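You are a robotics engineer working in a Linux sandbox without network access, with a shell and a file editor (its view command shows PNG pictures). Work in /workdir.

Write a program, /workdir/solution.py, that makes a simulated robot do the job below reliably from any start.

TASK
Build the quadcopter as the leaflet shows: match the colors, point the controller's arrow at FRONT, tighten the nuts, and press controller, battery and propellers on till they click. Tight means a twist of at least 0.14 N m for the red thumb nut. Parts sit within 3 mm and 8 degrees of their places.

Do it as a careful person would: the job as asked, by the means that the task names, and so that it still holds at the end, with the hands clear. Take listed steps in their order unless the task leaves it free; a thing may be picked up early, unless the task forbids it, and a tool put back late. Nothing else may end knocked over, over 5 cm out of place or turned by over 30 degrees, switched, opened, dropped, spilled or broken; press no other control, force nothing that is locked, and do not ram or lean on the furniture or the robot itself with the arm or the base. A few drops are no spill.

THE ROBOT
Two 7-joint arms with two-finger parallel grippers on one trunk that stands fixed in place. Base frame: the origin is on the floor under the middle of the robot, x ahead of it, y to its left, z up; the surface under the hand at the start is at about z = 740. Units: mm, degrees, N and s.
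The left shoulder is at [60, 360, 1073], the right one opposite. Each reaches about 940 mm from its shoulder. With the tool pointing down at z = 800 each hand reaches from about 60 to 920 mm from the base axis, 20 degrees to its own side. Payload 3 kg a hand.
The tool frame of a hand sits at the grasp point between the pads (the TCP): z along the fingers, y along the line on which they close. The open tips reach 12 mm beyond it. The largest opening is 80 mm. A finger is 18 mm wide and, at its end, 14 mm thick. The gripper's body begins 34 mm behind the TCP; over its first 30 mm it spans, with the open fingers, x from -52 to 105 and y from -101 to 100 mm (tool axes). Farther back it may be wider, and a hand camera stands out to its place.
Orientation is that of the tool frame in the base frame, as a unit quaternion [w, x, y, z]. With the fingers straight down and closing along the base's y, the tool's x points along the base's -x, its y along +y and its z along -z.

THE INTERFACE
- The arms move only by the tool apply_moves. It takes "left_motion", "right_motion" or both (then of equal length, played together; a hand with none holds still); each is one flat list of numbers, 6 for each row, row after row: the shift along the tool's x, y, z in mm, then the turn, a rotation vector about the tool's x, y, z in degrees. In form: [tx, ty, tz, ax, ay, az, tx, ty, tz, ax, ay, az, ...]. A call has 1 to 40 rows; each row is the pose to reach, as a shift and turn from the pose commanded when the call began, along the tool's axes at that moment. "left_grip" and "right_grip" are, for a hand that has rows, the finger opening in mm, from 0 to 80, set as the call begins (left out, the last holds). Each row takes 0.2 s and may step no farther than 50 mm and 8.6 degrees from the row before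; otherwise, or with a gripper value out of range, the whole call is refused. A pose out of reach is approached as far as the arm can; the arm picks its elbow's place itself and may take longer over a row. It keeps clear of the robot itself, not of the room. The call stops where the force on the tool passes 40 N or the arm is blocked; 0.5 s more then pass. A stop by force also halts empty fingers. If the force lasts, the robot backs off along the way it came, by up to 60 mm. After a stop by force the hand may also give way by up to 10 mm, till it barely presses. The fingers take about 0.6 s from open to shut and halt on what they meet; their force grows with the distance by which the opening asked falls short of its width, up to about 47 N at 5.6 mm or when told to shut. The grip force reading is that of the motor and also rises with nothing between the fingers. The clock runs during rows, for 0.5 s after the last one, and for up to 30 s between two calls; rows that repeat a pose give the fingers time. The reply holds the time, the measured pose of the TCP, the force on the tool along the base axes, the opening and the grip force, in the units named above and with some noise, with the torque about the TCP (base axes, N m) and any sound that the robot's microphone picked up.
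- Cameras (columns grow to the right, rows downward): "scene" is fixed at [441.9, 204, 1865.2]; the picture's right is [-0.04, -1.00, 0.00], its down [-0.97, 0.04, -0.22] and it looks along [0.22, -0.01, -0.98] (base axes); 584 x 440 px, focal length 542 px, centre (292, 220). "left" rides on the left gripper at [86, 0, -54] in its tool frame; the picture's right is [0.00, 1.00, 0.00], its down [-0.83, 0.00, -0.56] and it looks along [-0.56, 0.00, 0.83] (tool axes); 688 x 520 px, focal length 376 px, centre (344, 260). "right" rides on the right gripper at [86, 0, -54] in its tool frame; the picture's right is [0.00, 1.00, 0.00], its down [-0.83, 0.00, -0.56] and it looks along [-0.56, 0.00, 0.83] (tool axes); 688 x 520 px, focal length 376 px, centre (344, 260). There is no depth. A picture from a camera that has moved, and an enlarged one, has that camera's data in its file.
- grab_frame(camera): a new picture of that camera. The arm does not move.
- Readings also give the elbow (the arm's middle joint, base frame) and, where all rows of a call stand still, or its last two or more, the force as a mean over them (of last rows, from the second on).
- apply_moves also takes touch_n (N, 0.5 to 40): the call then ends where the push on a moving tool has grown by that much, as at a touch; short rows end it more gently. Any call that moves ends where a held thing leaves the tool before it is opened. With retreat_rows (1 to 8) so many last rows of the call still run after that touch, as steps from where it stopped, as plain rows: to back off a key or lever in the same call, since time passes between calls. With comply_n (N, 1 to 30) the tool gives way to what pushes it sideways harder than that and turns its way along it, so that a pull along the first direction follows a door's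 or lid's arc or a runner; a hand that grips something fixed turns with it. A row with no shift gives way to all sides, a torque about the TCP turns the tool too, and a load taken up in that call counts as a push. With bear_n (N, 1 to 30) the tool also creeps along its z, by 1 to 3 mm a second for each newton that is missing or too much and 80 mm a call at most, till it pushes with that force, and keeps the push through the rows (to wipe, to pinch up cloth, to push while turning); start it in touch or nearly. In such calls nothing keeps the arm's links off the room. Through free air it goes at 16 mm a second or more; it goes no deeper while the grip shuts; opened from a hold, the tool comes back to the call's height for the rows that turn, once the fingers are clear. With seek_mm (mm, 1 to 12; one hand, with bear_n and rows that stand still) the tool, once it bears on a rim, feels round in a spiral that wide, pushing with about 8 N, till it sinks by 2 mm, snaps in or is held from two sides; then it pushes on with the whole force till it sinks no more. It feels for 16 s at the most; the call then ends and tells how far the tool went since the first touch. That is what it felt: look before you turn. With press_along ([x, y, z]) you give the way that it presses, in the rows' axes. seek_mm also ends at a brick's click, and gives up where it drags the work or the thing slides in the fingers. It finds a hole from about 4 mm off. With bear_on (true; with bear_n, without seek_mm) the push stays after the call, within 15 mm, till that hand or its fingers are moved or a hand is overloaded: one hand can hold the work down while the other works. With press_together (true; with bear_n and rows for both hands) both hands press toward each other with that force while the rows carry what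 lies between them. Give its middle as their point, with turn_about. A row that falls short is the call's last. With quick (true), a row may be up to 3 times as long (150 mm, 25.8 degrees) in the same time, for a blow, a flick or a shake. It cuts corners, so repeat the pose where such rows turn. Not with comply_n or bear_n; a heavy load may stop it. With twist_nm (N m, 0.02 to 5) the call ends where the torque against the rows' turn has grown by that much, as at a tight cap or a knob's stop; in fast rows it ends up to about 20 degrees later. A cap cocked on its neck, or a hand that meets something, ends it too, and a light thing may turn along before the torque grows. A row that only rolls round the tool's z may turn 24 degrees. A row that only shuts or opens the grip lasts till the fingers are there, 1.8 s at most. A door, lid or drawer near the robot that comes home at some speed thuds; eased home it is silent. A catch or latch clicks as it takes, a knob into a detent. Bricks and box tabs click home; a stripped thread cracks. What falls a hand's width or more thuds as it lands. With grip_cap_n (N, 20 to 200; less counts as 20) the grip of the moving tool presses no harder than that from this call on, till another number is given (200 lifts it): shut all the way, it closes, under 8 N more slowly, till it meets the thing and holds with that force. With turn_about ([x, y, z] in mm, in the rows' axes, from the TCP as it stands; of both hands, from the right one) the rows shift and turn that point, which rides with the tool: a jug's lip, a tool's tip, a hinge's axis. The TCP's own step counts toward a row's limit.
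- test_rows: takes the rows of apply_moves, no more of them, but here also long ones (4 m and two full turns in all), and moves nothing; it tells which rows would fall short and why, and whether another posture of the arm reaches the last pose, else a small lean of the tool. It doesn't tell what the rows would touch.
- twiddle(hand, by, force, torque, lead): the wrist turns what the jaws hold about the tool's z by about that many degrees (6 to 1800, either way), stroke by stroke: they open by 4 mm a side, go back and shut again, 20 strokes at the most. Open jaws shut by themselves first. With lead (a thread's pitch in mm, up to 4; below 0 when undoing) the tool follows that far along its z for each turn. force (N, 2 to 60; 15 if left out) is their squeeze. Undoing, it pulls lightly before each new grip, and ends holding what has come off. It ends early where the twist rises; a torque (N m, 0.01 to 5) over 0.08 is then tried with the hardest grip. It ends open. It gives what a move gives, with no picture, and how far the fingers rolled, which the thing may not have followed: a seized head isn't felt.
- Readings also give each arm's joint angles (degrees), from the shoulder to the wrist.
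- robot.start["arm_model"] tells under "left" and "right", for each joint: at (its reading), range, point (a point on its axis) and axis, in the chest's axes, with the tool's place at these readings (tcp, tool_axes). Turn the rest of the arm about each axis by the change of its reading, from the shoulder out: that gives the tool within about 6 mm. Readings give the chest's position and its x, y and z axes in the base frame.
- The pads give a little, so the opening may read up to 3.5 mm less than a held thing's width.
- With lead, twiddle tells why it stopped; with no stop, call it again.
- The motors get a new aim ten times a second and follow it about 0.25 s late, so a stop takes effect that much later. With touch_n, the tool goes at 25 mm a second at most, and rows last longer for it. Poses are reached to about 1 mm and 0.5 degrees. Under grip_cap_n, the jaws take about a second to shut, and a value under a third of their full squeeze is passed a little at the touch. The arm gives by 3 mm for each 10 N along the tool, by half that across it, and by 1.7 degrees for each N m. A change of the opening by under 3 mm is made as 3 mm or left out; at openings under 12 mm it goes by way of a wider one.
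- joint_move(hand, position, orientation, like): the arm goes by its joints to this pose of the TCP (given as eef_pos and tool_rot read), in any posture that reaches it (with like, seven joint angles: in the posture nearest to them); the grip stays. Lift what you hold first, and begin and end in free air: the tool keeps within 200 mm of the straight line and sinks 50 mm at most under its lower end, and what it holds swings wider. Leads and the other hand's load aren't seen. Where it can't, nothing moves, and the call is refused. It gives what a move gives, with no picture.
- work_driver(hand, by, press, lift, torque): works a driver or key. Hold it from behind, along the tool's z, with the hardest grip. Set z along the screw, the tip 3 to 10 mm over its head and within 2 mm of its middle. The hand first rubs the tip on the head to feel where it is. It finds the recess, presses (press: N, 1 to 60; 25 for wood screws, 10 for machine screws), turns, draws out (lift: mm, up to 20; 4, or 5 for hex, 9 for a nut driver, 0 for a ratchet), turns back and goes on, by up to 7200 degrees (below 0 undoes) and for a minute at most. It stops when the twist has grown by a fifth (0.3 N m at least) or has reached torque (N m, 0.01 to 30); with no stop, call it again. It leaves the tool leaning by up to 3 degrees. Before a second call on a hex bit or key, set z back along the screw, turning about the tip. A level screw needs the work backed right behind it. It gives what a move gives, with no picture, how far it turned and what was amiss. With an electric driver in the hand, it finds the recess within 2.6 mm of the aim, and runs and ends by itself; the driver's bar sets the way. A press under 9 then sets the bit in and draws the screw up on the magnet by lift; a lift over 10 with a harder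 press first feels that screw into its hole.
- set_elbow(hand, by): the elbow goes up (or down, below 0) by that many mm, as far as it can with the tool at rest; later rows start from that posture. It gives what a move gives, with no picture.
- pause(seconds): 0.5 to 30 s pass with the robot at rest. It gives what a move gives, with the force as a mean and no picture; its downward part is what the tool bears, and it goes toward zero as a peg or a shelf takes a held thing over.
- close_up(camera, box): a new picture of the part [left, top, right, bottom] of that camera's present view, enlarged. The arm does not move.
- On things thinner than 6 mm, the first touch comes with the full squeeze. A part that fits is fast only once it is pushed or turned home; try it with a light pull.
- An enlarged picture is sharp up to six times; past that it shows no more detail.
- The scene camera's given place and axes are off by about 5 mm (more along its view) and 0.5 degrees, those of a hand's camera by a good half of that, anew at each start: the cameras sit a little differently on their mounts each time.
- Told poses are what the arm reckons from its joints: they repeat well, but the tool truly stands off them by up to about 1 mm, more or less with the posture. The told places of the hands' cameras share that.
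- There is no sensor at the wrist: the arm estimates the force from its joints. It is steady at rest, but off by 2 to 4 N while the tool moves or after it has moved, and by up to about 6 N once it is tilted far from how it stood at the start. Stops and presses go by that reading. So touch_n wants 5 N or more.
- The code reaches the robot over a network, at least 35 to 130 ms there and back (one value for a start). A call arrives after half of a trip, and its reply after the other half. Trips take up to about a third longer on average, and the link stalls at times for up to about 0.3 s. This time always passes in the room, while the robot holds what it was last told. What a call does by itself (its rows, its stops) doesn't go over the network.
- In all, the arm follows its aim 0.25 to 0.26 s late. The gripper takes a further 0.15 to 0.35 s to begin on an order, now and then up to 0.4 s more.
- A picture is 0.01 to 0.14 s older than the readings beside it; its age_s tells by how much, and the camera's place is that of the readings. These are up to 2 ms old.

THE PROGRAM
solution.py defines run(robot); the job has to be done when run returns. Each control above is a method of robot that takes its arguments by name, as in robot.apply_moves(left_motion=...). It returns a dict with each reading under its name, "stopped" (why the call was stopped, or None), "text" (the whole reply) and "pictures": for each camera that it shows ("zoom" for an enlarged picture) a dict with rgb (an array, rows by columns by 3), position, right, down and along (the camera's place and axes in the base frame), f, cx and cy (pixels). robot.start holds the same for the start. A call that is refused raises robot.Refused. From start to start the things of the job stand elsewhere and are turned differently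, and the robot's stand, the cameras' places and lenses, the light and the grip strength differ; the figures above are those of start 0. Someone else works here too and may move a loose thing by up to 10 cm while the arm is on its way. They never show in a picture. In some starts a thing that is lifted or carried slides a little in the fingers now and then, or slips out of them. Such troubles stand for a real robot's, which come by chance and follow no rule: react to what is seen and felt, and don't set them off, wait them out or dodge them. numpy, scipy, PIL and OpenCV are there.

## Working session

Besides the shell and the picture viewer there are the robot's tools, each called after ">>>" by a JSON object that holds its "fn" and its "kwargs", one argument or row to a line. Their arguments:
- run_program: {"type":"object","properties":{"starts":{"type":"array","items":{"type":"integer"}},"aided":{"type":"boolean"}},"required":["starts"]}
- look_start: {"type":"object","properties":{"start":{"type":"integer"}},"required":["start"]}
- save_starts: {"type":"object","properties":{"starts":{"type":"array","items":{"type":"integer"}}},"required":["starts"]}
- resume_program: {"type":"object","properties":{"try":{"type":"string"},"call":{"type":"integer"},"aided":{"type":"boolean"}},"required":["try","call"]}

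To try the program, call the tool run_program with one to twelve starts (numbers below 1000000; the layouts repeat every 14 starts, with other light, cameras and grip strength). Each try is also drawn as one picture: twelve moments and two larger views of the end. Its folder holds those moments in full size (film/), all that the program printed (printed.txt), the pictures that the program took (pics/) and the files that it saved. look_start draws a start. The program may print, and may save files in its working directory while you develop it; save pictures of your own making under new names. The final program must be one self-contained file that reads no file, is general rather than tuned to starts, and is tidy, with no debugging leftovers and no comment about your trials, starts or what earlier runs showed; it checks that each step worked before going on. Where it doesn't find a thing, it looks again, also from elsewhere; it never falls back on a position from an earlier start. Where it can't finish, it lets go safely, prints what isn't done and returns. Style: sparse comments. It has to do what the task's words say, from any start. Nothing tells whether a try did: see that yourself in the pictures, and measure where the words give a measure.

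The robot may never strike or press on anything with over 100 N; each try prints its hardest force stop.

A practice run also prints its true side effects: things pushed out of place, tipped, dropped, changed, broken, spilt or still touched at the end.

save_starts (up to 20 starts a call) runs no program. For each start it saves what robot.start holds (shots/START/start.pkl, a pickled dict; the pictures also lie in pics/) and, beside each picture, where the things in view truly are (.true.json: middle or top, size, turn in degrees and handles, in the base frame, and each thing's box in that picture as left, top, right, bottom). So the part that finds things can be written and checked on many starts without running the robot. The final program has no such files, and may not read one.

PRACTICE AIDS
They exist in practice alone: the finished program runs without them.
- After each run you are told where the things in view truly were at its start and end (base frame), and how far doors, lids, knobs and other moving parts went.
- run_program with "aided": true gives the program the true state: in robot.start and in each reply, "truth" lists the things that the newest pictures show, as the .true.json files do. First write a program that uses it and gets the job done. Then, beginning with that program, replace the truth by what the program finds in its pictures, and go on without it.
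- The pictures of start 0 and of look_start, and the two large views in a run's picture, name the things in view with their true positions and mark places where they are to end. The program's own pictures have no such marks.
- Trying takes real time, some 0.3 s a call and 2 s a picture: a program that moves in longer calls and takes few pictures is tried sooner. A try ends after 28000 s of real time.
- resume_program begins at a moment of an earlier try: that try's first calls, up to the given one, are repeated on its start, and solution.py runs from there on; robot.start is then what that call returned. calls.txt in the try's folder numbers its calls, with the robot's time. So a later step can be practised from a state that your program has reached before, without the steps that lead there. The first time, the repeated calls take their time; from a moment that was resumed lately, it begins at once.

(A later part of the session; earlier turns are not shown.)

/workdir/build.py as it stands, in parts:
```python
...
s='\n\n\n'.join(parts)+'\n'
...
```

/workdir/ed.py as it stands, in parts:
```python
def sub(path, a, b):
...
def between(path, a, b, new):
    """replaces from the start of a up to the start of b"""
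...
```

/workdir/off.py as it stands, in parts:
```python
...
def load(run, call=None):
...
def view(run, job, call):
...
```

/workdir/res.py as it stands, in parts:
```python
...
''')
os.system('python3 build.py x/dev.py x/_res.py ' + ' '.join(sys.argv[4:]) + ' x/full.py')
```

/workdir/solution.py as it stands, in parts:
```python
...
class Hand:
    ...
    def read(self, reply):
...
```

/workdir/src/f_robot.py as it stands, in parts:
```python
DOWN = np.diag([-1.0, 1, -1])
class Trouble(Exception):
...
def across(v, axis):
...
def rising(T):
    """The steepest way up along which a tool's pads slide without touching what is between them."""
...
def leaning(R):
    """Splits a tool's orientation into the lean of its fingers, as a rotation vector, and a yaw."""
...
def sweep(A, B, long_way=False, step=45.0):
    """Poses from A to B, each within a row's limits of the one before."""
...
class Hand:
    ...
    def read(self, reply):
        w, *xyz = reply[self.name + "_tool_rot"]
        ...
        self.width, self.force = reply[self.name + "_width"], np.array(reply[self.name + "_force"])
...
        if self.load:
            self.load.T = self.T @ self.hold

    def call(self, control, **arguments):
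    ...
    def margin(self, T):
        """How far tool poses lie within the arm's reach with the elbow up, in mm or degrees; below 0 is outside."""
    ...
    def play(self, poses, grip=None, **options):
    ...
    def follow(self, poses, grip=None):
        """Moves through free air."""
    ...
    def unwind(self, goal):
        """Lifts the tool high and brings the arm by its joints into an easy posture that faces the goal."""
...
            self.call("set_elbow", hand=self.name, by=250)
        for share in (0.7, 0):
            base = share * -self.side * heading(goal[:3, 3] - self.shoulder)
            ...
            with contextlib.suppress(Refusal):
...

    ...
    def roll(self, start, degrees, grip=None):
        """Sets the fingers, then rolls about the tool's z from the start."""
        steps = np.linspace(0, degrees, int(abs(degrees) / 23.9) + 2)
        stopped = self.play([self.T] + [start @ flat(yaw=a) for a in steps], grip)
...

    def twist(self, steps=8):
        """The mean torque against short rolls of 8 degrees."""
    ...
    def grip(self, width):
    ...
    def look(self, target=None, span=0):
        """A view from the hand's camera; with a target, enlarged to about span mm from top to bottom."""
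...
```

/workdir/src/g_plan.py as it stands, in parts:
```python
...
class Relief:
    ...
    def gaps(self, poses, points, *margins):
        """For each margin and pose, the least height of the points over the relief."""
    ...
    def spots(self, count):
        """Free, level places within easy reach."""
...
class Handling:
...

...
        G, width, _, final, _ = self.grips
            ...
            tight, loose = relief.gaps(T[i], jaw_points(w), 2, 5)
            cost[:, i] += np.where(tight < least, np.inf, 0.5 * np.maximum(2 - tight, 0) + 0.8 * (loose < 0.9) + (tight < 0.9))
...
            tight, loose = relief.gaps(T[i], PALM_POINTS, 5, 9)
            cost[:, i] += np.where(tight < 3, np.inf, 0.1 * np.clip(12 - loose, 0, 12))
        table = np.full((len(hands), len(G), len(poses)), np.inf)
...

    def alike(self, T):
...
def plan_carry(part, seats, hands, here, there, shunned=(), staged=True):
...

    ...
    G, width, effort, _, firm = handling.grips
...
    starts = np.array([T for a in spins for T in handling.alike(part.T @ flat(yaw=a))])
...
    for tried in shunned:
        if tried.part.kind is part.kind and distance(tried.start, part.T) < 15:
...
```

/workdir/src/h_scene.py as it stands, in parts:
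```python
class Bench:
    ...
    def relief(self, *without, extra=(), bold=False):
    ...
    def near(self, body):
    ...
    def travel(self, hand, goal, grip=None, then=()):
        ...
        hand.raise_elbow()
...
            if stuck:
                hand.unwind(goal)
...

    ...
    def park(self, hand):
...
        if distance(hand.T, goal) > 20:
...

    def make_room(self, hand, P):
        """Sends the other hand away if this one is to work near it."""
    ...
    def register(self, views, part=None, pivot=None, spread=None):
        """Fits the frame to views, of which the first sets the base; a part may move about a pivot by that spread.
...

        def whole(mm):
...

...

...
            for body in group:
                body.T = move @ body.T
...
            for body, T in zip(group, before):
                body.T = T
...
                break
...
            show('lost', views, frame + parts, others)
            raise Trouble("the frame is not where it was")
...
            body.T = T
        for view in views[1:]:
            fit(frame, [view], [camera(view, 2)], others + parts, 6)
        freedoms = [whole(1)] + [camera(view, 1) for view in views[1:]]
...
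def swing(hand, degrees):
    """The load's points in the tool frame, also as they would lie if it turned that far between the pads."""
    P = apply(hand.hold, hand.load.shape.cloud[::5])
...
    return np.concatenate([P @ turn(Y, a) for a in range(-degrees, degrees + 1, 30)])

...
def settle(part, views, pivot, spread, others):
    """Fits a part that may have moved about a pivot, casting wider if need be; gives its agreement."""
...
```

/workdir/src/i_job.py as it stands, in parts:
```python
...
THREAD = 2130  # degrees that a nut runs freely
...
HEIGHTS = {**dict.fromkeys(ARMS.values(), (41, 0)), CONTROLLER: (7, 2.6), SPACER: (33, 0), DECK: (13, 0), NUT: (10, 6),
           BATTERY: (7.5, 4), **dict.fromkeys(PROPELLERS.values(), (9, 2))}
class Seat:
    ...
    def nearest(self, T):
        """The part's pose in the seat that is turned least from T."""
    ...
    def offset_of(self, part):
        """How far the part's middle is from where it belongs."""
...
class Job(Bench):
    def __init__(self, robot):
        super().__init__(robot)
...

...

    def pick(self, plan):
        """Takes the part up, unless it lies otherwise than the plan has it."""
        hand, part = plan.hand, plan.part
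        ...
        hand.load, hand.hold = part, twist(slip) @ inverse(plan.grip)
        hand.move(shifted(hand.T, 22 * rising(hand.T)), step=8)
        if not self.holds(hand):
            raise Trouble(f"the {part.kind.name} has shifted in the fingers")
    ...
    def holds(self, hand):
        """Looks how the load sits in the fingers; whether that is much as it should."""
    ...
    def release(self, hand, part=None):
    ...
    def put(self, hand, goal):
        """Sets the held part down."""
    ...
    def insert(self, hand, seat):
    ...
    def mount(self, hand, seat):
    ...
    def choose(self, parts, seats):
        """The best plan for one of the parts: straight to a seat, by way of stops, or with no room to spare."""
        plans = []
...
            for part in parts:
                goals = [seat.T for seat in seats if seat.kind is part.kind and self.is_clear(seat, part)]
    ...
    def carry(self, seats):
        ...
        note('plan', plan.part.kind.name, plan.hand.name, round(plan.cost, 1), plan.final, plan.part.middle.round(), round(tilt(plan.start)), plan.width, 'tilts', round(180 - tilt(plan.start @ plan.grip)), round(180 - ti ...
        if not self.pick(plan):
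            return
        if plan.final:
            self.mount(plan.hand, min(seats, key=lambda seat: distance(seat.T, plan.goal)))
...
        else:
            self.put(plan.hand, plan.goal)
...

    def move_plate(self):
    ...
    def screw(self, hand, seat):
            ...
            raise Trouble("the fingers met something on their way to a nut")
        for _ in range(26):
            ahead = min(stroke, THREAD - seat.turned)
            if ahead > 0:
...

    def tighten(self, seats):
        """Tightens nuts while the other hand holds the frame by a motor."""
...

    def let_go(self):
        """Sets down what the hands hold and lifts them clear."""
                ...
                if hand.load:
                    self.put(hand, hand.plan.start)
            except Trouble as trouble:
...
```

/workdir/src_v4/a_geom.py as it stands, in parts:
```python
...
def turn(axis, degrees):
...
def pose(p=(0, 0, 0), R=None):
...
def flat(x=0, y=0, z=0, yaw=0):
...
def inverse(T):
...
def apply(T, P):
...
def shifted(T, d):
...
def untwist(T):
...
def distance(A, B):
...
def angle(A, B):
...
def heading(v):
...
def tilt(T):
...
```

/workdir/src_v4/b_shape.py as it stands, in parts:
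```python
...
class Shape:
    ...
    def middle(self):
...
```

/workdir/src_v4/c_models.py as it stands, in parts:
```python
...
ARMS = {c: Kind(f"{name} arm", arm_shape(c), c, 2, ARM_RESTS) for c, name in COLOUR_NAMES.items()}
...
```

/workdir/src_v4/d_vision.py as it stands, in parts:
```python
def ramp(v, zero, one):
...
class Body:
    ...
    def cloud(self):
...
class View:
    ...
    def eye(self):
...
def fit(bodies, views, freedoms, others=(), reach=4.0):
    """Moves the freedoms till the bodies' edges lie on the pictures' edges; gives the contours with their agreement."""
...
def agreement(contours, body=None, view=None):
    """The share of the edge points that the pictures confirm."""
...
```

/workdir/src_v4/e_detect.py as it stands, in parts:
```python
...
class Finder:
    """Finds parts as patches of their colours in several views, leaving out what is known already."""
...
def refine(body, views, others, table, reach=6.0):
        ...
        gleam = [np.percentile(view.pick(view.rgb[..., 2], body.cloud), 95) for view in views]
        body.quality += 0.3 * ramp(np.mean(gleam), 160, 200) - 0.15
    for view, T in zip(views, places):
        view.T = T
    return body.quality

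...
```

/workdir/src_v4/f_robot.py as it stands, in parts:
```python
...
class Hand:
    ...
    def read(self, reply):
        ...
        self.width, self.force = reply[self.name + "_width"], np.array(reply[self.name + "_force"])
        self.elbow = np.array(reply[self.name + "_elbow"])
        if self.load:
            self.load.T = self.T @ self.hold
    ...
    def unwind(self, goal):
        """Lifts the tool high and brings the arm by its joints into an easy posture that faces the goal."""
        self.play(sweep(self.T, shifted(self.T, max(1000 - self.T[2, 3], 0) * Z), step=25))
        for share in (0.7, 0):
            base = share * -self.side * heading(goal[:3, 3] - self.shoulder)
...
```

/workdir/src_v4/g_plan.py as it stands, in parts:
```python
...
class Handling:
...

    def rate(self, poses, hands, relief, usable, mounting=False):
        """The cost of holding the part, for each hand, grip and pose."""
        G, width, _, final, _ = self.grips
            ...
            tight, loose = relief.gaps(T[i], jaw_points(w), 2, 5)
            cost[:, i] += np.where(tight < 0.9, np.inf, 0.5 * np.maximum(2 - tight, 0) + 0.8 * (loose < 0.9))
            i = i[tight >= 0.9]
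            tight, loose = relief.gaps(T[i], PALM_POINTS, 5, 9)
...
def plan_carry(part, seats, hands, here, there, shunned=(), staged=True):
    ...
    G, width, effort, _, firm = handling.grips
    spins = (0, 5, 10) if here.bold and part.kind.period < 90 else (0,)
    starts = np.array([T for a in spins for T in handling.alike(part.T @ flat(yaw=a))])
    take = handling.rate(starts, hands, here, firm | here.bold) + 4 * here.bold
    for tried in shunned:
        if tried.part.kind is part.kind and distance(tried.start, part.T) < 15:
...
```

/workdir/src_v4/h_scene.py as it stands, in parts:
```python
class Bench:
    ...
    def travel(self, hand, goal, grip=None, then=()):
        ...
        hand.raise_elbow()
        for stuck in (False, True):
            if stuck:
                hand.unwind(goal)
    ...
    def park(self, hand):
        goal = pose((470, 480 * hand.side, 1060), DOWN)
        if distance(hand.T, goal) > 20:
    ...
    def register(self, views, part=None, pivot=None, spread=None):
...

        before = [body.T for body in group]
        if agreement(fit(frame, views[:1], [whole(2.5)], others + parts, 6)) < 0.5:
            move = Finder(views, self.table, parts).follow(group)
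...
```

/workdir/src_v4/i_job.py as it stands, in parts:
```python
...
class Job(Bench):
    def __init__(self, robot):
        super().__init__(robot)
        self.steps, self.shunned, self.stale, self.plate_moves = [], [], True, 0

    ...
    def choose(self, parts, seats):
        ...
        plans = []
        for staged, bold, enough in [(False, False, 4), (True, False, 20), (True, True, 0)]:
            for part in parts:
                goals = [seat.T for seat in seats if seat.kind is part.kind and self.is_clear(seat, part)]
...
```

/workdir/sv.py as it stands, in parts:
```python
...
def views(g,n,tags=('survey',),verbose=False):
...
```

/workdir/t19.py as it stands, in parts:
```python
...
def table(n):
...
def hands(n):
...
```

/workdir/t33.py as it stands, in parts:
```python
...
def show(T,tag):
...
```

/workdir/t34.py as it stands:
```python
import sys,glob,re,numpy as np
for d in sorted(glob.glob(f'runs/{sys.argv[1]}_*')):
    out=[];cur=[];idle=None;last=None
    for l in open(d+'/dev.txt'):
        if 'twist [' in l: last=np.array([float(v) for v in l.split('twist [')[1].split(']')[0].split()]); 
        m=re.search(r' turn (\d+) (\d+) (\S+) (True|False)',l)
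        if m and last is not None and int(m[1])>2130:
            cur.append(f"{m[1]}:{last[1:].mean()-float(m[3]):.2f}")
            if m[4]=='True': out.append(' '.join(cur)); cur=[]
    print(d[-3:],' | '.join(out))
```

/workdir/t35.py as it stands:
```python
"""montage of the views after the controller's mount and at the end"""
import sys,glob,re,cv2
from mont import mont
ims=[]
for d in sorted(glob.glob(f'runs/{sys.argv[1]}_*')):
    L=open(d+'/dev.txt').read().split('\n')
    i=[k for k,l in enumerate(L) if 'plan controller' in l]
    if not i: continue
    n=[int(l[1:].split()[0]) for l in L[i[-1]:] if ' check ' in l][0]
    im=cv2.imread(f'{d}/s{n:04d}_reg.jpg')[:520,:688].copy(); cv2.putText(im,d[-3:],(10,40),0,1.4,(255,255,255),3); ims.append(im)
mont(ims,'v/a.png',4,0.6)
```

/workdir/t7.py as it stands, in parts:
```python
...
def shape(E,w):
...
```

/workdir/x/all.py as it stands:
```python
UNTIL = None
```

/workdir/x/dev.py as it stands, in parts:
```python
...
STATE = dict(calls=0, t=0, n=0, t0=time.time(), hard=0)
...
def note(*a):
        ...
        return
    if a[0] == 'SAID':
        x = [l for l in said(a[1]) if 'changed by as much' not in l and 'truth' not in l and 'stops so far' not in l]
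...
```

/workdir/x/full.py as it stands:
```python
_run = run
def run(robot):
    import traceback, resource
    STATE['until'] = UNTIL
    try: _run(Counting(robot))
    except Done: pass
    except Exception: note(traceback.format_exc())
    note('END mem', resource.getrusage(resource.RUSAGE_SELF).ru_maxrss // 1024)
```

View /workdir/v/a.png

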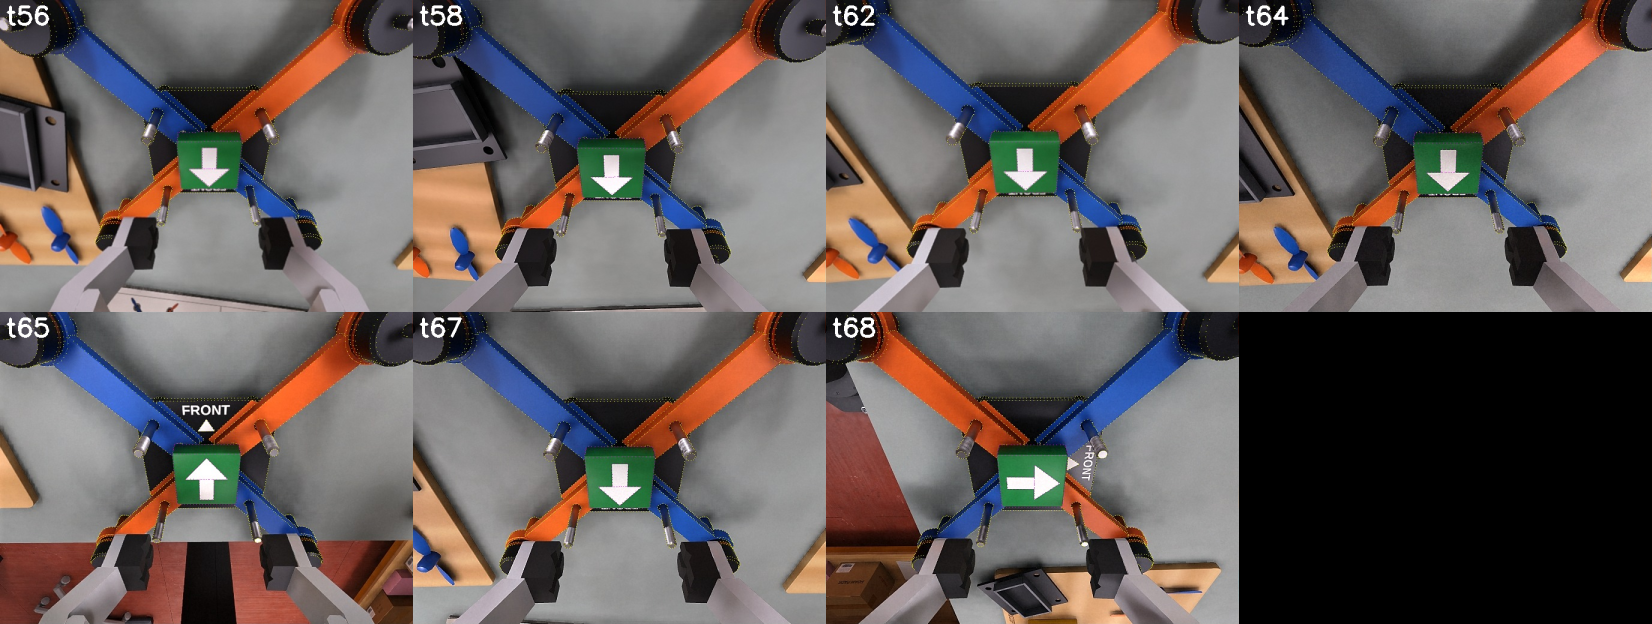

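```bash
cd /workdir && grep -l crack runs/02*/dev.txt; cp -r src src_v4 && cat ed.py && cat > /tmp/e1.py <<'E'
import sys; sys.path.insert(0,'/workdir')
from ed import *
# hanging arm
sub('h', '''    P = apply(hand.hold, hand.load.shape.cloud[::5])
''', '''    P = apply(hand.hold, hand.load.shape.cloud[::5])
    if degrees and hand.load.kind in ARMS.values():  # an arm may also slide till it hangs by its end
        P = np.r_[P, P * 118 / np.linalg.norm(P, axis=1).max()]
''')
# park and posture
sub('h', 'goal = pose((470, 480 * hand.side, 1060), DOWN)', 'goal = pose((640, 580 * hand.side, 1040), DOWN)')
sub('h', '''        for stuck in (False, True):
            if stuck:''', '''        for stuck in (abs(hand.joints[0]) > 105 and distance(hand.T, goal) > 150, True):
            if stuck:''')
sub('f', '''        self.elbow = np.array(reply[self.name + "_elbow"])
''', '''        self.elbow, self.joints = np.array(reply[self.name + "_elbow"]), reply[self.name + "_joint angles"]
''')
sub('f', '''        self.play(sweep(self.T, shifted(self.T, max(1000 - self.T[2, 3], 0) * Z), step=25))
''', '''        self.play(sweep(self.T, shifted(self.T, max(1020 - self.T[2, 3], 0) * Z), step=25))
        if abs(self.joints[0]) > 75:  # the shoulder turns back only while the upper arm stands upright
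            P = self.shoulder + 540 * across(self.T[:3, 3] - self.shoulder, Z) - 50 * Z
            self.play(sweep(self.T, pose(P, turn(Z, leaning(self.T[:3, :3])[1]) @ DOWN)))
            self.call("set_elbow", hand=self.name, by=250)
''')
# planner
sub('g', '''    spins = (0, 5, 10) if here.bold and part.kind.period < 90 else (0,)
    starts = np.array([T for a in spins for T in handling.alike(part.T @ flat(yaw=a))])
    take = handling.rate(starts, hands, here, firm | here.bold) + 4 * here.bold
''', '''    spins = heading(part.T[2, :3]) + np.arange(0, 1 + 10 * here.bold, 5) if part.kind.period < 90 else (0,)
    starts = np.array([T for a in spins for T in handling.alike(part.T @ flat(yaw=a))])
    take = handling.rate(starts, hands, here, firm | here.bold, least=0) + 4 * here.bold
''')
sub('g', '''    def rate(self, poses, hands, relief, usable, mounting=False):
        """The cost of holding the part, for each hand, grip and pose."""''', '''    def rate(self, poses, hands, relief, usable, mounting=False, least=0.9):
        """The cost of holding the part, for each hand, grip and pose; the fingers keep the least gap to the relief."""''')
sub('g', '''np.where(tight < 0.9, np.inf, 0.5 * np.maximum(2 - tight, 0) + 0.8 * (loose < 0.9))
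            i = i[tight >= 0.9]''', '''np.where(tight < least, np.inf, 0.5 * np.maximum(2 - tight, 0) + 0.8 * (loose < 0.9) + (tight < 0.9))
            i = i[tight >= least]''')
sub('i', '''self.steps, self.shunned, self.stale, self.plate_moves = [], [], True, 0''', '''self.steps, self.shunned, self.stale, self.plate_moves, self.detours = [], [], True, 0, 0''')
sub('i', '''        for staged, bold, enough in [(False, False, 4), (True, False, 20), (True, True, 0)]:
            for part in parts:''', '''        for staged, bold, enough in [(False, False, 4), (True, self.detours > 4, 20), (True, True, 0)]:
            for part in parts:''')
sub('i', '''        if plan.final:
            self.mount(plan.hand, min(seats, key=lambda seat: distance(seat.T, plan.goal)))
        else:
            self.put(plan.hand, plan.goal)
''', '''        if plan.final:
            self.mount(plan.hand, min(seats, key=lambda seat: distance(seat.T, plan.goal)))
            self.detours = 0
        else:
            self.put(plan.hand, plan.goal)
            self.detours += 1
            self.shunned += [plan] * (self.detours > 3)
''')
# frame fit
between('h', '''        before = [body.T for body in group]
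''', '''        for view in views[1:]:
            fit(frame, [view]''', '''        before, results = [body.T for body in group], []
        for doubt in range(3):
            move = Finder(views, self.table, parts).follow(group) if doubt == 2 else np.eye(4)
            for body in group:
                body.T = move @ body.T
            for reach in (16, 6)[doubt == 0:]:
                quality = agreement(fit(frame, views[:1], [whole(reach / 2.4)], others + parts, reach))
            results.append((quality - 0.02 * doubt, [body.T for body in group]))
            note('follow', doubt, untwist(inverse(before[0]) @ self.plate.T).round(1), round(quality, 2)) if doubt or quality <= 0.6 else 0
            for body, T in zip(group, before):
                body.T = T
            if quality > 0.6:
                break
        quality, poses = max(results, key=lambda result: result[0])
        if quality < 0.42:
            show('lost', views, frame + parts, others)
            raise Trouble("the frame is not where it was")
        for body, T in zip(group, poses):
            body.T = T
''')
E
python3 /tmp/e1.py && sed -n '/def register/,/return agreement/p' src/h_scene.py && sed -n '/^def fit/,$p' src/d_vision.py
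```

```text
def sub(path, a, b):
    path = path if '/' in path else [f for f in __import__('glob').glob('/workdir/src/*.py') if f.split('/')[-1].startswith(path + '_')][0]
    s = open(path).read(); assert s.count(a) == 1, (path, s.count(a), a); open(path, 'w').write(s.replace(a, b))
def between(path, a, b, new):
    """replaces from the start of a up to the start of b"""
    path = path if '/' in path else [f for f in __import__('glob').glob('/workdir/src/*.py') if f.split('/')[-1].startswith(path + '_')][0]
    s = open(path).read(); assert s.count(a) == 1, (path, s.count(a), a); i = s.index(a); j = s.index(b, i + 1) if b else len(s)
    open(path, 'w').write(s[:i] + new + s[j:])
    def register(self, views, part=None, pivot=None, spread=None):
        """Fits the frame to views, of which the first sets the base; a part may move about a pivot by that spread.

        Gives the share of the part's edges that the views confirm.
        """
        group = [body for body in self.frame if body is not part]
        frame = [body for body in group if body.kind not in PROPELLERS.values()]
        parts = [part] * bool(part)
        others = [b for b in self.loose + group if b not in frame + parts and distance(b.T, self.plate.T) < 250]

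        def whole(mm):
            return Freedom([mm, mm, 0.8, 0.2, 0.2, mm / 2], [(body, self.plate.T) for body in group])

        def camera(view, mm):
            return Freedom([mm, mm, mm, 0.1, 0.1, 0.1], [(view, pose(self.plate.T[:3, 3]))])

        before, results = [body.T for body in group], []
        for doubt in range(3):
            move = Finder(views, self.table, parts).follow(group) if doubt == 2 else np.eye(4)
            for body in group:
                body.T = move @ body.T
            for reach in (16, 6)[doubt == 0:]:
                quality = agreement(fit(frame, views[:1], [whole(reach / 2.4)], others + parts, reach))
            results.append((quality - 0.02 * doubt, [body.T for body in group]))
            note('follow', doubt, untwist(inverse(before[0]) @ self.plate.T).round(1), round(quality, 2)) if doubt or quality <= 0.6 else 0
            for body, T in zip(group, before):
                body.T = T
            if quality > 0.6:
                break
        quality, poses = max(results, key=lambda result: result[0])
        if quality < 0.42:
            show('lost', views, frame + parts, others)
            raise Trouble("the frame is not where it was")
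        for body, T in zip(group, poses):
            body.T = T
        for view in views[1:]:
            fit(frame, [view], [camera(view, 2)], others + parts, 6)
        freedoms = [whole(1)] + [camera(view, 1) for view in views[1:]]
        freedoms += [Freedom([0.2, 0.2, 0.2, 0.2, 0.2, 1.2], [(body, body.T @ pose(-80 * X))])
                     for body in frame if body.kind in ARMS.values()]
        if part:
            settle(part, views, pivot, spread, others + frame)
            freedoms.append(Freedom(0.6 * np.array(spread), [(part, pivot)]))
        contours = fit(frame + parts, views, freedoms, others, 2)
        show('reg', views, frame + parts, others)
        note('  reg', [round(float(agreement([c for c in contours if c.body is not part], None, v)), 2) for v in views], [round(float(agreement(contours, part, v)), 2) for v in views if part], untwist(inverse(before[0]) @ self.plate.T).round(1))
        return agreement(contours, part)
def fit(bodies, views, freedoms, others=(), reach=4.0):
    """Moves the freedoms till the bodies' edges lie on the pictures' edges; gives the contours with their agreement."""
    rng = np.random.default_rng(0)
    sigma = np.concatenate([f.sigma for f in freedoms])
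    scene = list(bodies) + list(others)
    for span in [r for r in (reach, reach / 2.5) if r > 2] + [1.5, 1.0]:
        contours = [c for c in (Contour(b, v, scene, span) for b in bodies for v in views) if c.count]
        if not contours:
            break
        jacobians = [np.hstack([f.jacobian(c) for f in freedoms]) for c in contours]
        start = np.concatenate([f.total for f in freedoms])
        d = np.zeros(len(sigma))
        if span > 2:
            d = search(contours, jacobians, sigma * span / reach, start * span / reach, rng)
        for _ in range(5):
            H, rhs = np.diag(sigma ** -2.0), -(start + d) / sigma ** 2
            for c, J in zip(contours, jacobians):
                noise = max(0.6, 0.15 * c.scale)
                offset, strength = c.match(J @ d, noise * (3 + span))
                c.error = offset - J @ d
                c.trust = c.weight * strength / (1 + (c.error / (noise * (0.5 + span / 2))) ** 2) ** 2
                c.agree = ramp(strength, 0.12, 0.35) * (np.abs(c.error) < 2.2 * noise)
                w = c.trust / (2 * noise) ** 2
                H += J.T @ (J * w[:, None])
                rhs += J.T @ (c.error * w)
            d += np.linalg.solve(H, rhs)
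        for freedom, part in zip(freedoms, d.reshape(-1, 6)):
            freedom.move(part)
    return contours


def agreement(contours, body=None, view=None):
    """The share of the edge points that the pictures confirm."""
    chosen = [c for c in contours if body in (None, c.body) and view in (None, c.view)]
    return sum(c.agree @ c.weight for c in chosen) / (sum(c.weight.sum() for c in chosen) + 3)
```

```bash
cd /workdir && cat > /tmp/e2.py <<'E'
import sys; sys.path.insert(0,'/workdir')
from ed import *
between('i', '''        for _ in range(26):
            ahead = min(stroke, THREAD - seat.turned)''', '''    def tighten(self, seats):''', '''        resisted = 0
        for _ in range(26):
            ahead = min(stroke, THREAD - seat.turned)
            seat.turned += max(ahead, 0)
            if ahead > 0:
                hand.roll(start, ahead, 0)
            else:
                hand.grip(0)
                ahead, resisted = 64, (resisted + 1) * (hand.twist() - idle > 0.09)
            note('  turn', seat.turned, stroke, round(idle, 2), resisted, hand.width, hand.force, hand.other.force)
            if hand.width < 10:
                raise Trouble("a nut is not in the fingers as it should be")
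            nut.T = shifted(seat.nearest(nut.T), max(THREAD - seat.turned, 0) / 360 * Z)
            if resisted > 1:
                seat.done = True
                return self.release(hand)
            hand.roll(start @ flat(yaw=ahead), -ahead, 32)
            start = shifted(start, self.drift(hand, nut))
        raise Trouble("a nut has not come tight")

    def drift(self, hand, nut):
        """Looks how far the frame has given way under the fingers, going by a nut between them."""
        before, views = nut.T, [hand.look()]
        quality = settle(nut, views, nut.T, [1.5, 1.5, 0.3, 0.1, 0.1, 0], self.near(nut))
        way, nut.T = (nut.T - before)[:3, 3] * [1, 1, 0], before
        note('  drift', round(quality, 2), way.round(1), (way @ hand.T[:3, :3]).round(1), STATE.get('step'))
        show('drift', views, [nut], self.near(nut))
        way *= quality > 0.4 and np.linalg.norm(way) > 1.5
        for body in self.frame:
            body.T = shifted(body.T, way)
        return way

''')
sub('f', '''        steps = np.linspace(0, degrees, int(abs(degrees) / 23.9) + 2)''', '''        steps = np.linspace(0, degrees, int(abs(degrees) / STATE.get('step', 23.9)) + 2)''')
sub('i', '''        resisted = 0
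''', '''        resisted = 0
        note('STEP')
''')
sub('x/dev.py', '''    if a[0] == 'SAID':''', '''    if a[0] == 'STEP':
        STATE['step'] = 35.8 - STATE.get('step', 23.9)
        return
    if a[0] == 'SAID':''')
# on-post pick
sub('i', '''    def pick(self, plan):
        """Takes the part up, unless it lies otherwise than the plan has it."""''', '''    def pick(self, plan, seats=()):
        """Takes the part up, unless it lies otherwise than the plan has it; from one of the seats it is drawn straight."""''')
sub('i', '''        hand.move(shifted(hand.T, 22 * rising(hand.T)), step=8)
''', '''        lift = 22 * rising(hand.T)
        for seat in seats:
            place, off = seat.nearest(part.T), seat.offset_of(part)
            if seat.kind is part.kind and np.hypot(*off[:2]) < 4 and angle(place, part.T) < 15:
                hand.move(shifted(place, (off[2] + 4) * Z) @ inverse(hand.hold), step=8)
                lift = (HEIGHTS[part.kind][0] + 9) * Z
        hand.move(shifted(hand.T, lift), step=8)
''')
sub('i', '''        if not self.pick(plan):
            return
''', '''        if not self.pick(plan, seats):
            return
''')
sub('i', '''            place, off = seat.nearest(part.T), seat.offset_of(part)
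            if seat.kind is part.kind and np.hypot(*off[:2]) < 4 and angle(place, part.T) < 15:
                hand.move(shifted(place, (off[2] + 4) * Z) @ inverse(hand.hold), step=8)
''', '''            if seat.kind is part.kind and np.hypot(*seat.offset_of(part)[:2]) < 4 and angle(seat.nearest(part.T), part.T) < 15:
                hand.move(shifted(seat.nearest(part.T), (seat.offset_of(part)[2] + 4) * Z) @ inverse(hand.hold), step=8)
''')
# refuge
sub('i', '''    def let_go(self):''', '''    def refuge(self, hand):
        """Where to set the load down: where it came from or, if it hangs askew, on an open place."""
        start = hand.plan.start
        if not self.holds(hand):
            P = apply(start, hand.load.shape.corners)
            for spot in self.relief().spots(7):
                goal = shifted(start, spot - np.r_[P[:, :2].mean(0), P[:, 2].min()])
                if hand.margin(goal @ inverse(hand.hold)) > 0 and spot[1] * hand.side > -100:
                    self.make_room(hand, spot)
                    return goal
        return start

    def let_go(self):''')
sub('i', '''self.put(hand, hand.plan.start)''', '''self.put(hand, self.refuge(hand))''')
sub('i', '''                    self.make_room(hand, spot)
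''', '')
E
python3 /tmp/e2.py && python3 build.py x/dev.py x/full.py x/all.py && cat dev.py && cat > t36.py <<'E'
import off, numpy as np, time
g=off.g; g['note']=lambda *a: print(*a)
run='runs/027_start62'
job=off.load(run,700)
for h in job.hands: h.joints=[0]*7
v=off.view(run,job,716)
t=time.time(); nut=job.steps[4][2].part
print(job.register([v],nut,nut.T,[0.3,0.3,2.5,1,1,0]), time.time()-t)
job=off.load('runs/027_start65',494); job.detours=0
part=[p for p in job.loose if p.kind is g['SPACER']][0]
for c in (469,494,519,545,571):
    job=off.load('runs/027_start65',c); job.detours=0
    part=[p for p in job.loose if p.kind is g['SPACER']][0]
    p=job.choose([part],[s for s in job.steps[2] if s.part is None]); print(c,p.cost,g['tilt'](p.goal),180-g['tilt'](p.start@p.grip),180-g['tilt'](p.goal@p.grip))
E
python3 t36.py
```

```text
import glob,pickle,json,sys,time
def load(upto='z'):
    g={'note':lambda *a:None,'show':lambda *a:None}
    for f in sorted(glob.glob('/workdir/src/*.py')):
        if f.split('/')[-1][0]<=upto: exec(compile(open(f).read(),f,'exec'),g)
    return g
follow 0 [-3.1 -2.2  0.1 -0.  -0.1 -0.5] 0.46
follow 1 [-3.  -2.1  0.4 -0.1 -0.3 -1.6] 0.44
follow 2 [-103.6  123.6   -0.5    0.    -0.1  -13. ] 0.1
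  reg [0.48] [0.52] [-3.2 -2.1  0.3  0.  -0.1 -0.4]
0.5220468685283499 1.6034340858459473
469 14.363059948043237 90.00000000000001 1.6355343188698725 0.0
494 10.063259613108347 8.999999999999984 30.479380344672876 50.99999999999997
519 10.067979208699215 8.999999999999984 30.58230688795649 50.99999999999997
545 14.396431783999033 90.00000000000001 1.8422594964460188 0.0
571 9.372605722250404 8.999999999999984 28.955916879377725 50.99999999999997
```

```bash
cd /workdir && cat > t36.py <<'E'
import off, numpy as np, time
g=off.g
for c in (545,596,621,647,672,698,800,1028,1056,1084):
    job=off.load('runs/027_start65',c); job.detours=0
    part=[p for p in job.loose if p.kind is g['SPACER']][0]
    H=g['HANDLING'][part.kind]; G,width,effort,final,firm=H.grips
    relief=job.relief(part)
    starts=np.array(H.alike(part.T@g['flat'](yaw=g['heading'](part.T[2,:3]))))
    out=[]
    for least in (0.9,0,-0.5,-1):
        take=H.rate(starts,job.hands,relief,firm,least=least)
        ok=np.argwhere(np.isfinite(take[0]))
        ax=np.array([abs((starts[k]@G[gg])[:3,2]@part.T[:3,2]) for gg,k in ok]); out.append(round(np.degrees(np.arcsin(ax.max()))))
    print(c,round(g['tilt'](part.T),1),round(part.middle[2]-job.table.z,2),out)
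E
python3 t36.py
```

```text
545 91.8 6.71 [30, 38, 45, 45]
596 90.6 6.63 [30, 38, 45, 45]
621 88.5 6.71 [30, 38, 45, 45]
647 90.3 6.51 [30, 37, 37, 45]
672 90.6 6.69 [30, 37, 45, 45]
698 90.5 6.63 [30, 38, 45, 45]
800 89.9 6.43 [30, 38, 38, 45]
1028 89.9 6.2 [22, 30, 37, 45]
1056 89.8 6.2 [23, 30, 38, 45]
1084 90.9 6.65 [30, 38, 45, 45]
```

```bash
cd /workdir && cat > t36.py <<'E'
import off, numpy as np, time
g=off.g
for c in (545,494):
    job=off.load('runs/027_start65',c); job.detours=0
    part=[p for p in job.loose if p.kind is g['SPACER']][0]
    H=g['HANDLING'][part.kind]; G,width,effort,final,firm=H.grips
    relief=job.relief(part); print(part.T.round(2))
    starts=np.array(H.alike(part.T@g['flat'](yaw=g['heading'](part.T[2,:3]))))
    take=H.rate(starts,job.hands,relief,firm,least=0).min(2)
    stops=list(H.stops(job.hands,relief,firm))
    for poses,best,put,again in stops:
        if g['tilt'](poses[0])<5:
            t=take+put+effort; h,k=np.unravel_index(t.argmin(),t.shape)
            ok=np.isfinite(put[0])
            print(poses[0][:3,3].round(), t.min().round(1), take[h,k].round(1), put[h,k].round(1), sorted(set(np.degrees(np.arcsin(np.abs(G[ok][:,2,2]))).round())))
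    print('take', {a: take[0][np.isclose(np.degrees(np.arcsin(np.abs(G[:,2,2]))),a,atol=.1)].min().round(1) for a in (0,7.5,15,22.5,30,37.5,45)})
E
python3 t36.py
```

```text
[[ -0.88   0.06  -0.48 656.5 ]
 [ -0.48   0.07   0.88 484.52]
 [  0.08   1.    -0.03 746.95]
 [  0.     0.     0.     1.  ]]
[ 655. -558.  740.] inf inf inf []
[655. 495. 740.] inf inf 0.0 [np.float64(30.0), np.float64(37.0), np.float64(45.0), np.float64(52.0), np.float64(53.0), np.float64(60.0), np.float64(68.0), np.float64(75.0), np.float64(82.0), np.float64(90.0)]
[724. 525. 740.] inf inf 0.0 [np.float64(30.0), np.float64(37.0), np.float64(45.0), np.float64(52.0), np.float64(53.0), np.float64(60.0), np.float64(68.0), np.float64(75.0), np.float64(82.0), np.float64(90.0)]
[ 691. -126.  740.] inf inf 2.9 [np.float64(52.0), np.float64(53.0), np.float64(60.0), np.float64(68.0), np.float64(75.0), np.float64(82.0), np.float64(90.0)]
[ 730. -561.  740.] inf inf inf []
[793. 495. 740.] inf inf 0.0 [np.float64(30.0), np.float64(37.0), np.float64(45.0), np.float64(52.0), np.float64(53.0), np.float64(60.0), np.float64(68.0), np.float64(75.0), np.float64(82.0), np.float64(90.0)]
[682. 102. 740.] inf inf 0.3 [np.float64(37.0), np.float64(45.0), np.float64(52.0), np.float64(53.0), np.float64(60.0), np.float64(68.0), np.float64(75.0), np.float64(82.0), np.float64(90.0)]
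take {0: np.float64(0.0), 7.5: np.float64(0.0), 15: np.float64(0.1), 22.5: np.float64(0.2), 30: np.float64(0.5), 37.5: np.float64(3.0), 45: np.float64(inf)}
[[ -0.86   0.05  -0.5  659.87]
 [ -0.5    0.04   0.86 487.74]
 [  0.07   1.    -0.01 746.59]
 [  0.     0.     0.     1.  ]]
[ 655. -558.  740.] inf inf inf []
[655. 495. 740.] 6.3 1.7 3.0 [np.float64(30.0), np.float64(37.0), np.float64(45.0), np.float64(52.0), np.float64(53.0), np.float64(60.0), np.float64(68.0), np.float64(75.0), np.float64(82.0), np.float64(90.0)]
[724. 525. 740.] 6.3 1.7 3.0 [np.float64(30.0), np.float64(37.0), np.float64(45.0), np.float64(52.0), np.float64(53.0), np.float64(60.0), np.float64(68.0), np.float64(75.0), np.float64(82.0), np.float64(90.0)]
[ 691. -126.  740.] inf inf 2.9 [np.float64(52.0), np.float64(53.0), np.float64(60.0), np.float64(68.0), np.float64(75.0), np.float64(82.0), np.float64(90.0)]
[ 730. -561.  740.] inf inf inf []
[793. 495. 740.] 6.3 1.7 3.0 [np.float64(30.0), np.float64(37.0), np.float64(45.0), np.float64(52.0), np.float64(53.0), np.float64(60.0), np.float64(68.0), np.float64(75.0), np.float64(82.0), np.float64(90.0)]
[682. 102. 740.] inf inf 0.3 [np.float64(37.0), np.float64(45.0), np.float64(52.0), np.float64(53.0), np.float64(60.0), np.float64(68.0), np.float64(75.0), np.float64(82.0), np.float64(90.0)]
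take {0: np.float64(0.0), 7.5: np.float64(0.0), 15: np.float64(0.1), 22.5: np.float64(0.2), 30: np.float64(0.8), 37.5: np.float64(3.3), 45: np.float64(inf)}
```

```bash
cd /workdir && cat > t36.py <<'E'
import off, numpy as np, time
g=off.g
for c in (545,494):
    job=off.load('runs/027_start65',c); job.detours=0
    part=[p for p in job.loose if p.kind is g['SPACER']][0]
    H=g['HANDLING'][part.kind]; G,width,effort,final,firm=H.grips
    relief=job.relief(part)
    starts=np.array(H.alike(part.T@g['flat'](yaw=g['heading'](part.T[2,:3]))))
    poses,best,put,again=[s for s in H.stops(job.hands,relief,firm) if g['tilt'](s[0][0])<5][1]
    ks=np.flatnonzero(np.isfinite(put[0])&(np.abs(G[:,2,2])<0.62))
    print(len(ks))
    for k in ks[:60]:
        T=starts@G[k]; i=np.flatnonzero((T[:,2,2]<-0.2)&(np.abs(T[:,2,1])<0.05))
        j=relief.gaps(T[i],g['jaw_points'](12.9),2)[0]
        if j.max()>-3: print(c,k,G[k][:3,3].round(1),G[k][:3,2].round(2),round(put[0,k],1),job.hands[0].margin(T[i]).round(1),j.round(1),relief.gaps(T[i],g['PALM_POINTS'],5)[0].round(1))
E
python3 t36.py | head -40
```

```text
26
545 84 [ 7.9  0.  21.1] [-0.79  0.   -0.61] 2.0 [ 31.8 -21.5] [-0.7  0. ] [-15.2 -15.7]
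545 87 [ 8.7  0.  21.7] [-0.79  0.   -0.61] 1.9 [ 31.9 -21.6] [0.1 0.8] [-14.4 -14.9]
545 93 [ 5.6  0.  19.3] [-0.79  0.   -0.61] 2.2 [ 31.7 -21.4] [-3.  -2.4] [-17.5 -18.1]
545 96 [ 8.7  0.  20. ] [-0.87  0.   -0.5 ] 3.0 [ 25.6 -25.1] [0.1 0.9] [ 0.4 -0.2]
545 99 [ 9.5  0.  20.5] [-0.87  0.   -0.5 ] 3.0 [ 25.7 -25.1] [0.9 1.7] [1.3 0.6]
545 105 [ 6.1  0.  18.5] [-0.87  0.   -0.5 ] 3.2 [ 25.5 -25. ] [-2.4 -1.8] [-2.1 -2.9]
545 1056 [-8.7  0.  20. ] [ 0.87  0.   -0.5 ] 3.0 [ 25.6 -25.1] [0.1 0.9] [ 0.4 -0.2]
545 1059 [-9.5  0.  20.5] [ 0.87  0.   -0.5 ] 3.0 [ 25.7 -25.1] [0.9 1.7] [1.3 0.6]
545 1065 [-6.1  0.  18.5] [ 0.87  0.   -0.5 ] 3.2 [ 25.5 -25. ] [-2.4 -1.8] [-2.1 -2.9]
545 1068 [-7.9  0.  21.1] [ 0.79  0.   -0.61] 2.0 [ 31.8 -21.5] [-0.7  0. ] [-15.2 -15.7]
545 1071 [-8.7  0.  21.7] [ 0.79  0.   -0.61] 1.9 [ 31.9 -21.6] [0.1 0.8] [-14.4 -14.9]
545 1077 [-5.6  0.  19.3] [ 0.79  0.   -0.61] 2.2 [ 31.7 -21.4] [-3.  -2.4] [-17.5 -18.1]
545 1236 [ 7.9  0.  16.1] [-0.79  0.   -0.61] 2.4 [ 31.6 -21.6] [-0.5 -0.2] [-15.  -23.4]
545 1239 [ 8.7  0.  16.7] [-0.79  0.   -0.61] 2.4 [ 31.7 -21.6] [0.2 0.7] [-14.2 -22.6]
545 1245 [ 5.6  0.  14.3] [-0.79  0.   -0.61] 2.5 [ 31.5 -21.5] [-2.9 -2.6] [-17.3 -25.8]
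545 1248 [ 8.7  0.  15. ] [-0.87  0.   -0.5 ] 3.5 [ 25.5 -25.2] [0.3 0.7] [ 0.6 -7.7]
545 1251 [ 9.5  0.  15.5] [-0.87  0.   -0.5 ] 3.5 [ 25.5 -25.2] [1.1 1.6] [ 1.4 -6.8]
545 2208 [-8.7  0.  15. ] [ 0.87  0.   -0.5 ] 3.5 [ 25.5 -25.2] [0.3 0.7] [ 0.6 -7.7]
545 2211 [-9.5  0.  15.5] [ 0.87  0.   -0.5 ] 3.5 [ 25.5 -25.2] [1.1 1.6] [ 1.4 -6.8]
545 2220 [-7.9  0.  16.1] [ 0.79  0.   -0.61] 2.4 [ 31.6 -21.6] [-0.5 -0.2] [-15.  -23.4]
545 2223 [-8.7  0.  16.7] [ 0.79  0.   -0.61] 2.4 [ 31.7 -21.6] [0.2 0.7] [-14.2 -22.6]
545 2229 [-5.6  0.  14.3] [ 0.79  0.   -0.61] 2.5 [ 31.5 -21.5] [-2.9 -2.6] [-17.3 -25.8]
26
494 84 [ 7.9  0.  21.1] [-0.79  0.   -0.61] 2.0 [ 29.9 -20.9] [-0.6 -0.4] [-12.3 -18.7]
494 87 [ 8.7  0.  21.7] [-0.79  0.   -0.61] 1.9 [ 30.  -20.9] [0.2 0.4] [-11.6 -17.9]
494 93 [ 5.6  0.  19.3] [-0.79  0.   -0.61] 2.2 [ 29.8 -20.8] [-2.9 -2.8] [-14.7 -21.1]
494 96 [ 8.7  0.  20. ] [-0.87  0.   -0.5 ] 3.0 [ 24. -24.] [0.3 0.5] [ 3.3 -3.1]
494 99 [ 9.5  0.  20.5] [-0.87  0.   -0.5 ] 3.0 [ 24.  -24.1] [1.1 1.3] [ 4.1 -2.2]
494 105 [ 6.1  0.  18.5] [-0.87  0.   -0.5 ] 3.2 [ 23.8 -23.9] [-2.3 -2.2] [ 0.7 -5.7]
494 1056 [-8.7  0.  20. ] [ 0.87  0.   -0.5 ] 3.0 [ 24. -24.] [0.3 0.5] [ 3.3 -3.1]
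494 1059 [-9.5  0.  20.5] [ 0.87  0.   -0.5 ] 3.0 [ 24.  -24.1] [1.1 1.3] [ 4.1 -2.2]
494 1065 [-6.1  0.  18.5] [ 0.87  0.   -0.5 ] 3.2 [ 23.8 -23.9] [-2.3 -2.2] [ 0.7 -5.7]
494 1068 [-7.9  0.  21.1] [ 0.79  0.   -0.61] 2.0 [ 29.9 -20.9] [-0.6 -0.4] [-12.3 -18.7]
494 1071 [-8.7  0.  21.7] [ 0.79  0.   -0.61] 1.9 [ 30.  -20.9] [0.2 0.4] [-11.6 -17.9]
494 1077 [-5.6  0.  19.3] [ 0.79  0.   -0.61] 2.2 [ 29.8 -20.8] [-2.9 -2.8] [-14.7 -21.1]
494 1236 [ 7.9  0.  16.1] [-0.79  0.   -0.61] 2.4 [ 29.8 -20.9] [-0.5 -0.4] [-12.3 -26.3]
494 1239 [ 8.7  0.  16.7] [-0.79  0.   -0.61] 2.4 [ 29.8 -20.9] [0.3 0.4] [-11.5 -25.5]
494 1245 [ 5.6  0.  14.3] [-0.79  0.   -0.61] 2.5 [ 29.6 -20.8] [-2.9 -2.8] [-14.7 -28.7]
494 1248 [ 8.7  0.  15. ] [-0.87  0.   -0.5 ] 3.5 [ 23.8 -24.1] [0.3 0.4] [ 3.3 -3.1]
```

```bash
cd /workdir && cat > /tmp/e3.py <<'E'
import sys; sys.path.insert(0,'/workdir')
from ed import *
sub('e', '''        body.quality += 0.3 * ramp(np.mean(gleam), 160, 200) - 0.15
''', '''        body.quality += 0.3 * ramp(np.mean(gleam), 160, 200) - 0.15
        if abs(tilt(body.T) - 90) < 6:
            body.T = pose(body.middle, turn(Z, heading(body.T[:, 2])) @ turn(Y, 90)) @ pose(-body.shape.middle)
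''')
sub('g', '''cost[:, i] += np.where(tight < 3, np.inf,''', '''cost[:, i] += np.where(tight < 1.2 + 2 * least, np.inf,''')
E
python3 /tmp/e3.py && sed -n 1,83p src/a_geom.py | grep -A3 "def heading\|def tilt\|def flat\|def shifted" && cat t30.py && timeout 550 python3 t30.py 7 9 11 12 2>&1 | cut -c1-200 | grep -v " True" | tail -40
```

```text
def flat(x=0, y=0, z=0, yaw=0):
    return pose((x, y, z), turn(Z, yaw))


--
def shifted(T, d):
    return pose(T[:3, 3] + d, T[:3, :3])


--
def heading(v):
    return float(np.degrees(np.arctan2(v[1], v[0])))


def tilt(T):
    return float(np.degrees(np.arccos(np.clip(T[2, 2], -1, 1))))


"""all layouts: detect on saved survey, plan every part; prints only hard cases"""
import dev,sv,off,time,sys,pickle,os
g=off.g; globals().update({k:v for k,v in g.items() if not k.startswith('__')})
base=off.load('runs/025_start33',0)
for n in map(int,sys.argv[1:]):
    f=f'v/scene{n}.pkl'
    if not os.path.exists(f):
        V,tb=sv.setup(g,n); F=Finder(V,tb,[]); B=[b for k in KINDS for b in F.find(k,k.count)]
        tb.chart([v for v in V if v.tag=='survey'],B)
        pickle.dump(([(KINDS.index(b.kind),b.T,b.quality) for b in B],{k:v for k,v in tb.__dict__.items() if k!='boards'},[(b.T,len(b.shape.solids)>5) for b in tb.boards]),open(f,'wb'))
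    B,d,boards=pickle.load(open(f,'rb'))
    tb=Table.__new__(Table); tb.__dict__.update(d); tb.boards=[Body(board_shape(r),T) for T,r in boards]
    job=base; job.table=tb; job.loose=[]; job.built=[]
    for k,T,q in B:
        b=Body(KINDS[k].shape,T,KINDS[k]); b.quality=q; job.add([b])
    arms=[b for b in job.loose if b.kind in ARMS.values()]
    places,cost=building_sites(job.plate,job.hands,job.relief(job.plate),job.relief(job.plate,*arms)); job.plate.T=places[cost.argmin()]
    out=[f'{n}: site {cost.min():.1f} lacking {[k.name for k in KINDS if job.lacking(k)]}']
    steps=leaflet(job.plate)
    for seats in steps:
        for seat in seats:
            parts=[p for p in job.loose if p.kind is seat.kind]
            if not parts: continue
            t=time.time(); job.steps=steps; pl=job.choose(parts,[seat]); p=pl.part if pl else parts[0]
            if not pl: print(n,p.kind.name,p.middle.round(),'NONE'); off.why(job,p); c=job.clearing(parts,[seat]); print(c and (c.part.kind.name,c.cost,c.goal[:3,3]))
            elif pl.cost>4:
                G=inverse(pl.grip)
                print(n,p.kind.name,p.middle.round(),round(tilt(p.T)),f'cost {pl.cost:.1f} w{pl.width} tilt {180-tilt(pl.start@pl.grip):.0f}->{180-tilt(pl.goal@pl.grip):.0f} rest {tilt(pl.goal):.0f}',apply(G,p.shape.middle).round(1),f'{time.time()-t:.0f}s',flush=True)
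            p.T=seat.T; job.loose.remove(p); job.built.append(p); seat.part=p
    print(*out,flush=True)
Traceback (most recent call last):
  File "/workdir/t30.py", line 24, in <module>
    t=time.time(); job.steps=steps; pl=job.choose(parts,[seat]); p=pl.part if pl else parts[0]
                                       ~~~~~~~~~~^^^^^^^^^^^^^^
  File "/workdir/src/i_job.py", line 219, in choose
AttributeError: 'Job' object has no attribute 'detours'
```

```bash
cd /workdir && sed -i "s/^base=off.load('runs\/025_start33',0)/base=off.load('runs\/025_start33',0); base.detours=0/" t30.py && (timeout 550 python3 t30.py 7 9 2>&1 | cut -c1-200 > o1.txt &  timeout 550 python3 t30.py 11 12 8 2>&1 | cut -c1-200 > o2.txt; wait); cat o1.txt o2.txt
```

```text
7 orange arm [805.  31. 753.] 98 cost 11.8 w7.8 tilt 20->20 rest 97 [-11.   -1.6   3.1] 6s
7 orange propeller [ 790. -408.  754.] 90 cost 20.4 w16.8 tilt 8->8 rest 90 [ 0.  0. 14.] 9s
7: site 0.4 lacking []
9 orange arm [921. 183. 754.] 89 cost 22.9 w11.7 tilt 38->31 rest 97 [ 17.1 -41.4  24.2] 10s
9 spacer [872. 441. 747.] 90 cost 20.3 w12.9 tilt 10->0 rest 90 [-5.1  0.  10. ] 34s
9 blue propeller [ 809. -253.  756.] 0 cost 5.1 w13.7 tilt 15->15 rest 0 [0.1 0.  9.5] 17s
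9 blue propeller [ 787. -446.  755.] 88 cost 13.7 w16.8 tilt 2->0 rest 90 [0. 0. 7.] 8s
9: site 2.5 lacking []
11 orange arm [828. 499. 759.] 103 cost 13.3 w7.8 tilt 13->8 rest 97 [-11.3   1.6   7.5] 5s
11 blue propeller [ 813. -195.  756.] 0 cost 5.9 w13.7 tilt 15->15 rest 0 [0.1 0.  9.5] 18s
11 blue propeller [ 840. -387.  755.] 89 cost 16.0 w13.7 tilt 2->0 rest 90 [-7.7  0.   7. ] 9s
11: site 2.5 lacking []
12 orange arm [766. 483. 760.] 96 cost 12.0 w7.8 tilt 11->13 rest 97 [11.  -1.6  8.9] 12s
12 orange arm [692. 214. 757.] 96 cost 13.1 w7.8 tilt 11->8 rest 97 [11.3 -1.6 10.5] 6s
12 spacer [712. 424. 758.] 0 cost 6.5 w12.9 tilt 0->0 rest 0 [-5.5  0.  12.1] 37s
12: site 0.4 lacking []
8 blue arm [877. 564. 763.] 10 cost 4.5 w27.6 tilt 25->26 rest 14 [-5.1 41.4 17.4] 5s
8 blue propeller [ 841. -253.  756.] 0 cost 7.9 w13.7 tilt 7->8 rest 0 [0.1 0.  6.5] 16s
8: site 3.9 lacking []
```

```bash
cd /workdir && python3 build.py x/dev.py x/full.py x/all.py && python3 -c "import ast;ast.parse(open('solution.py').read())"
```

```text
(no output)
```

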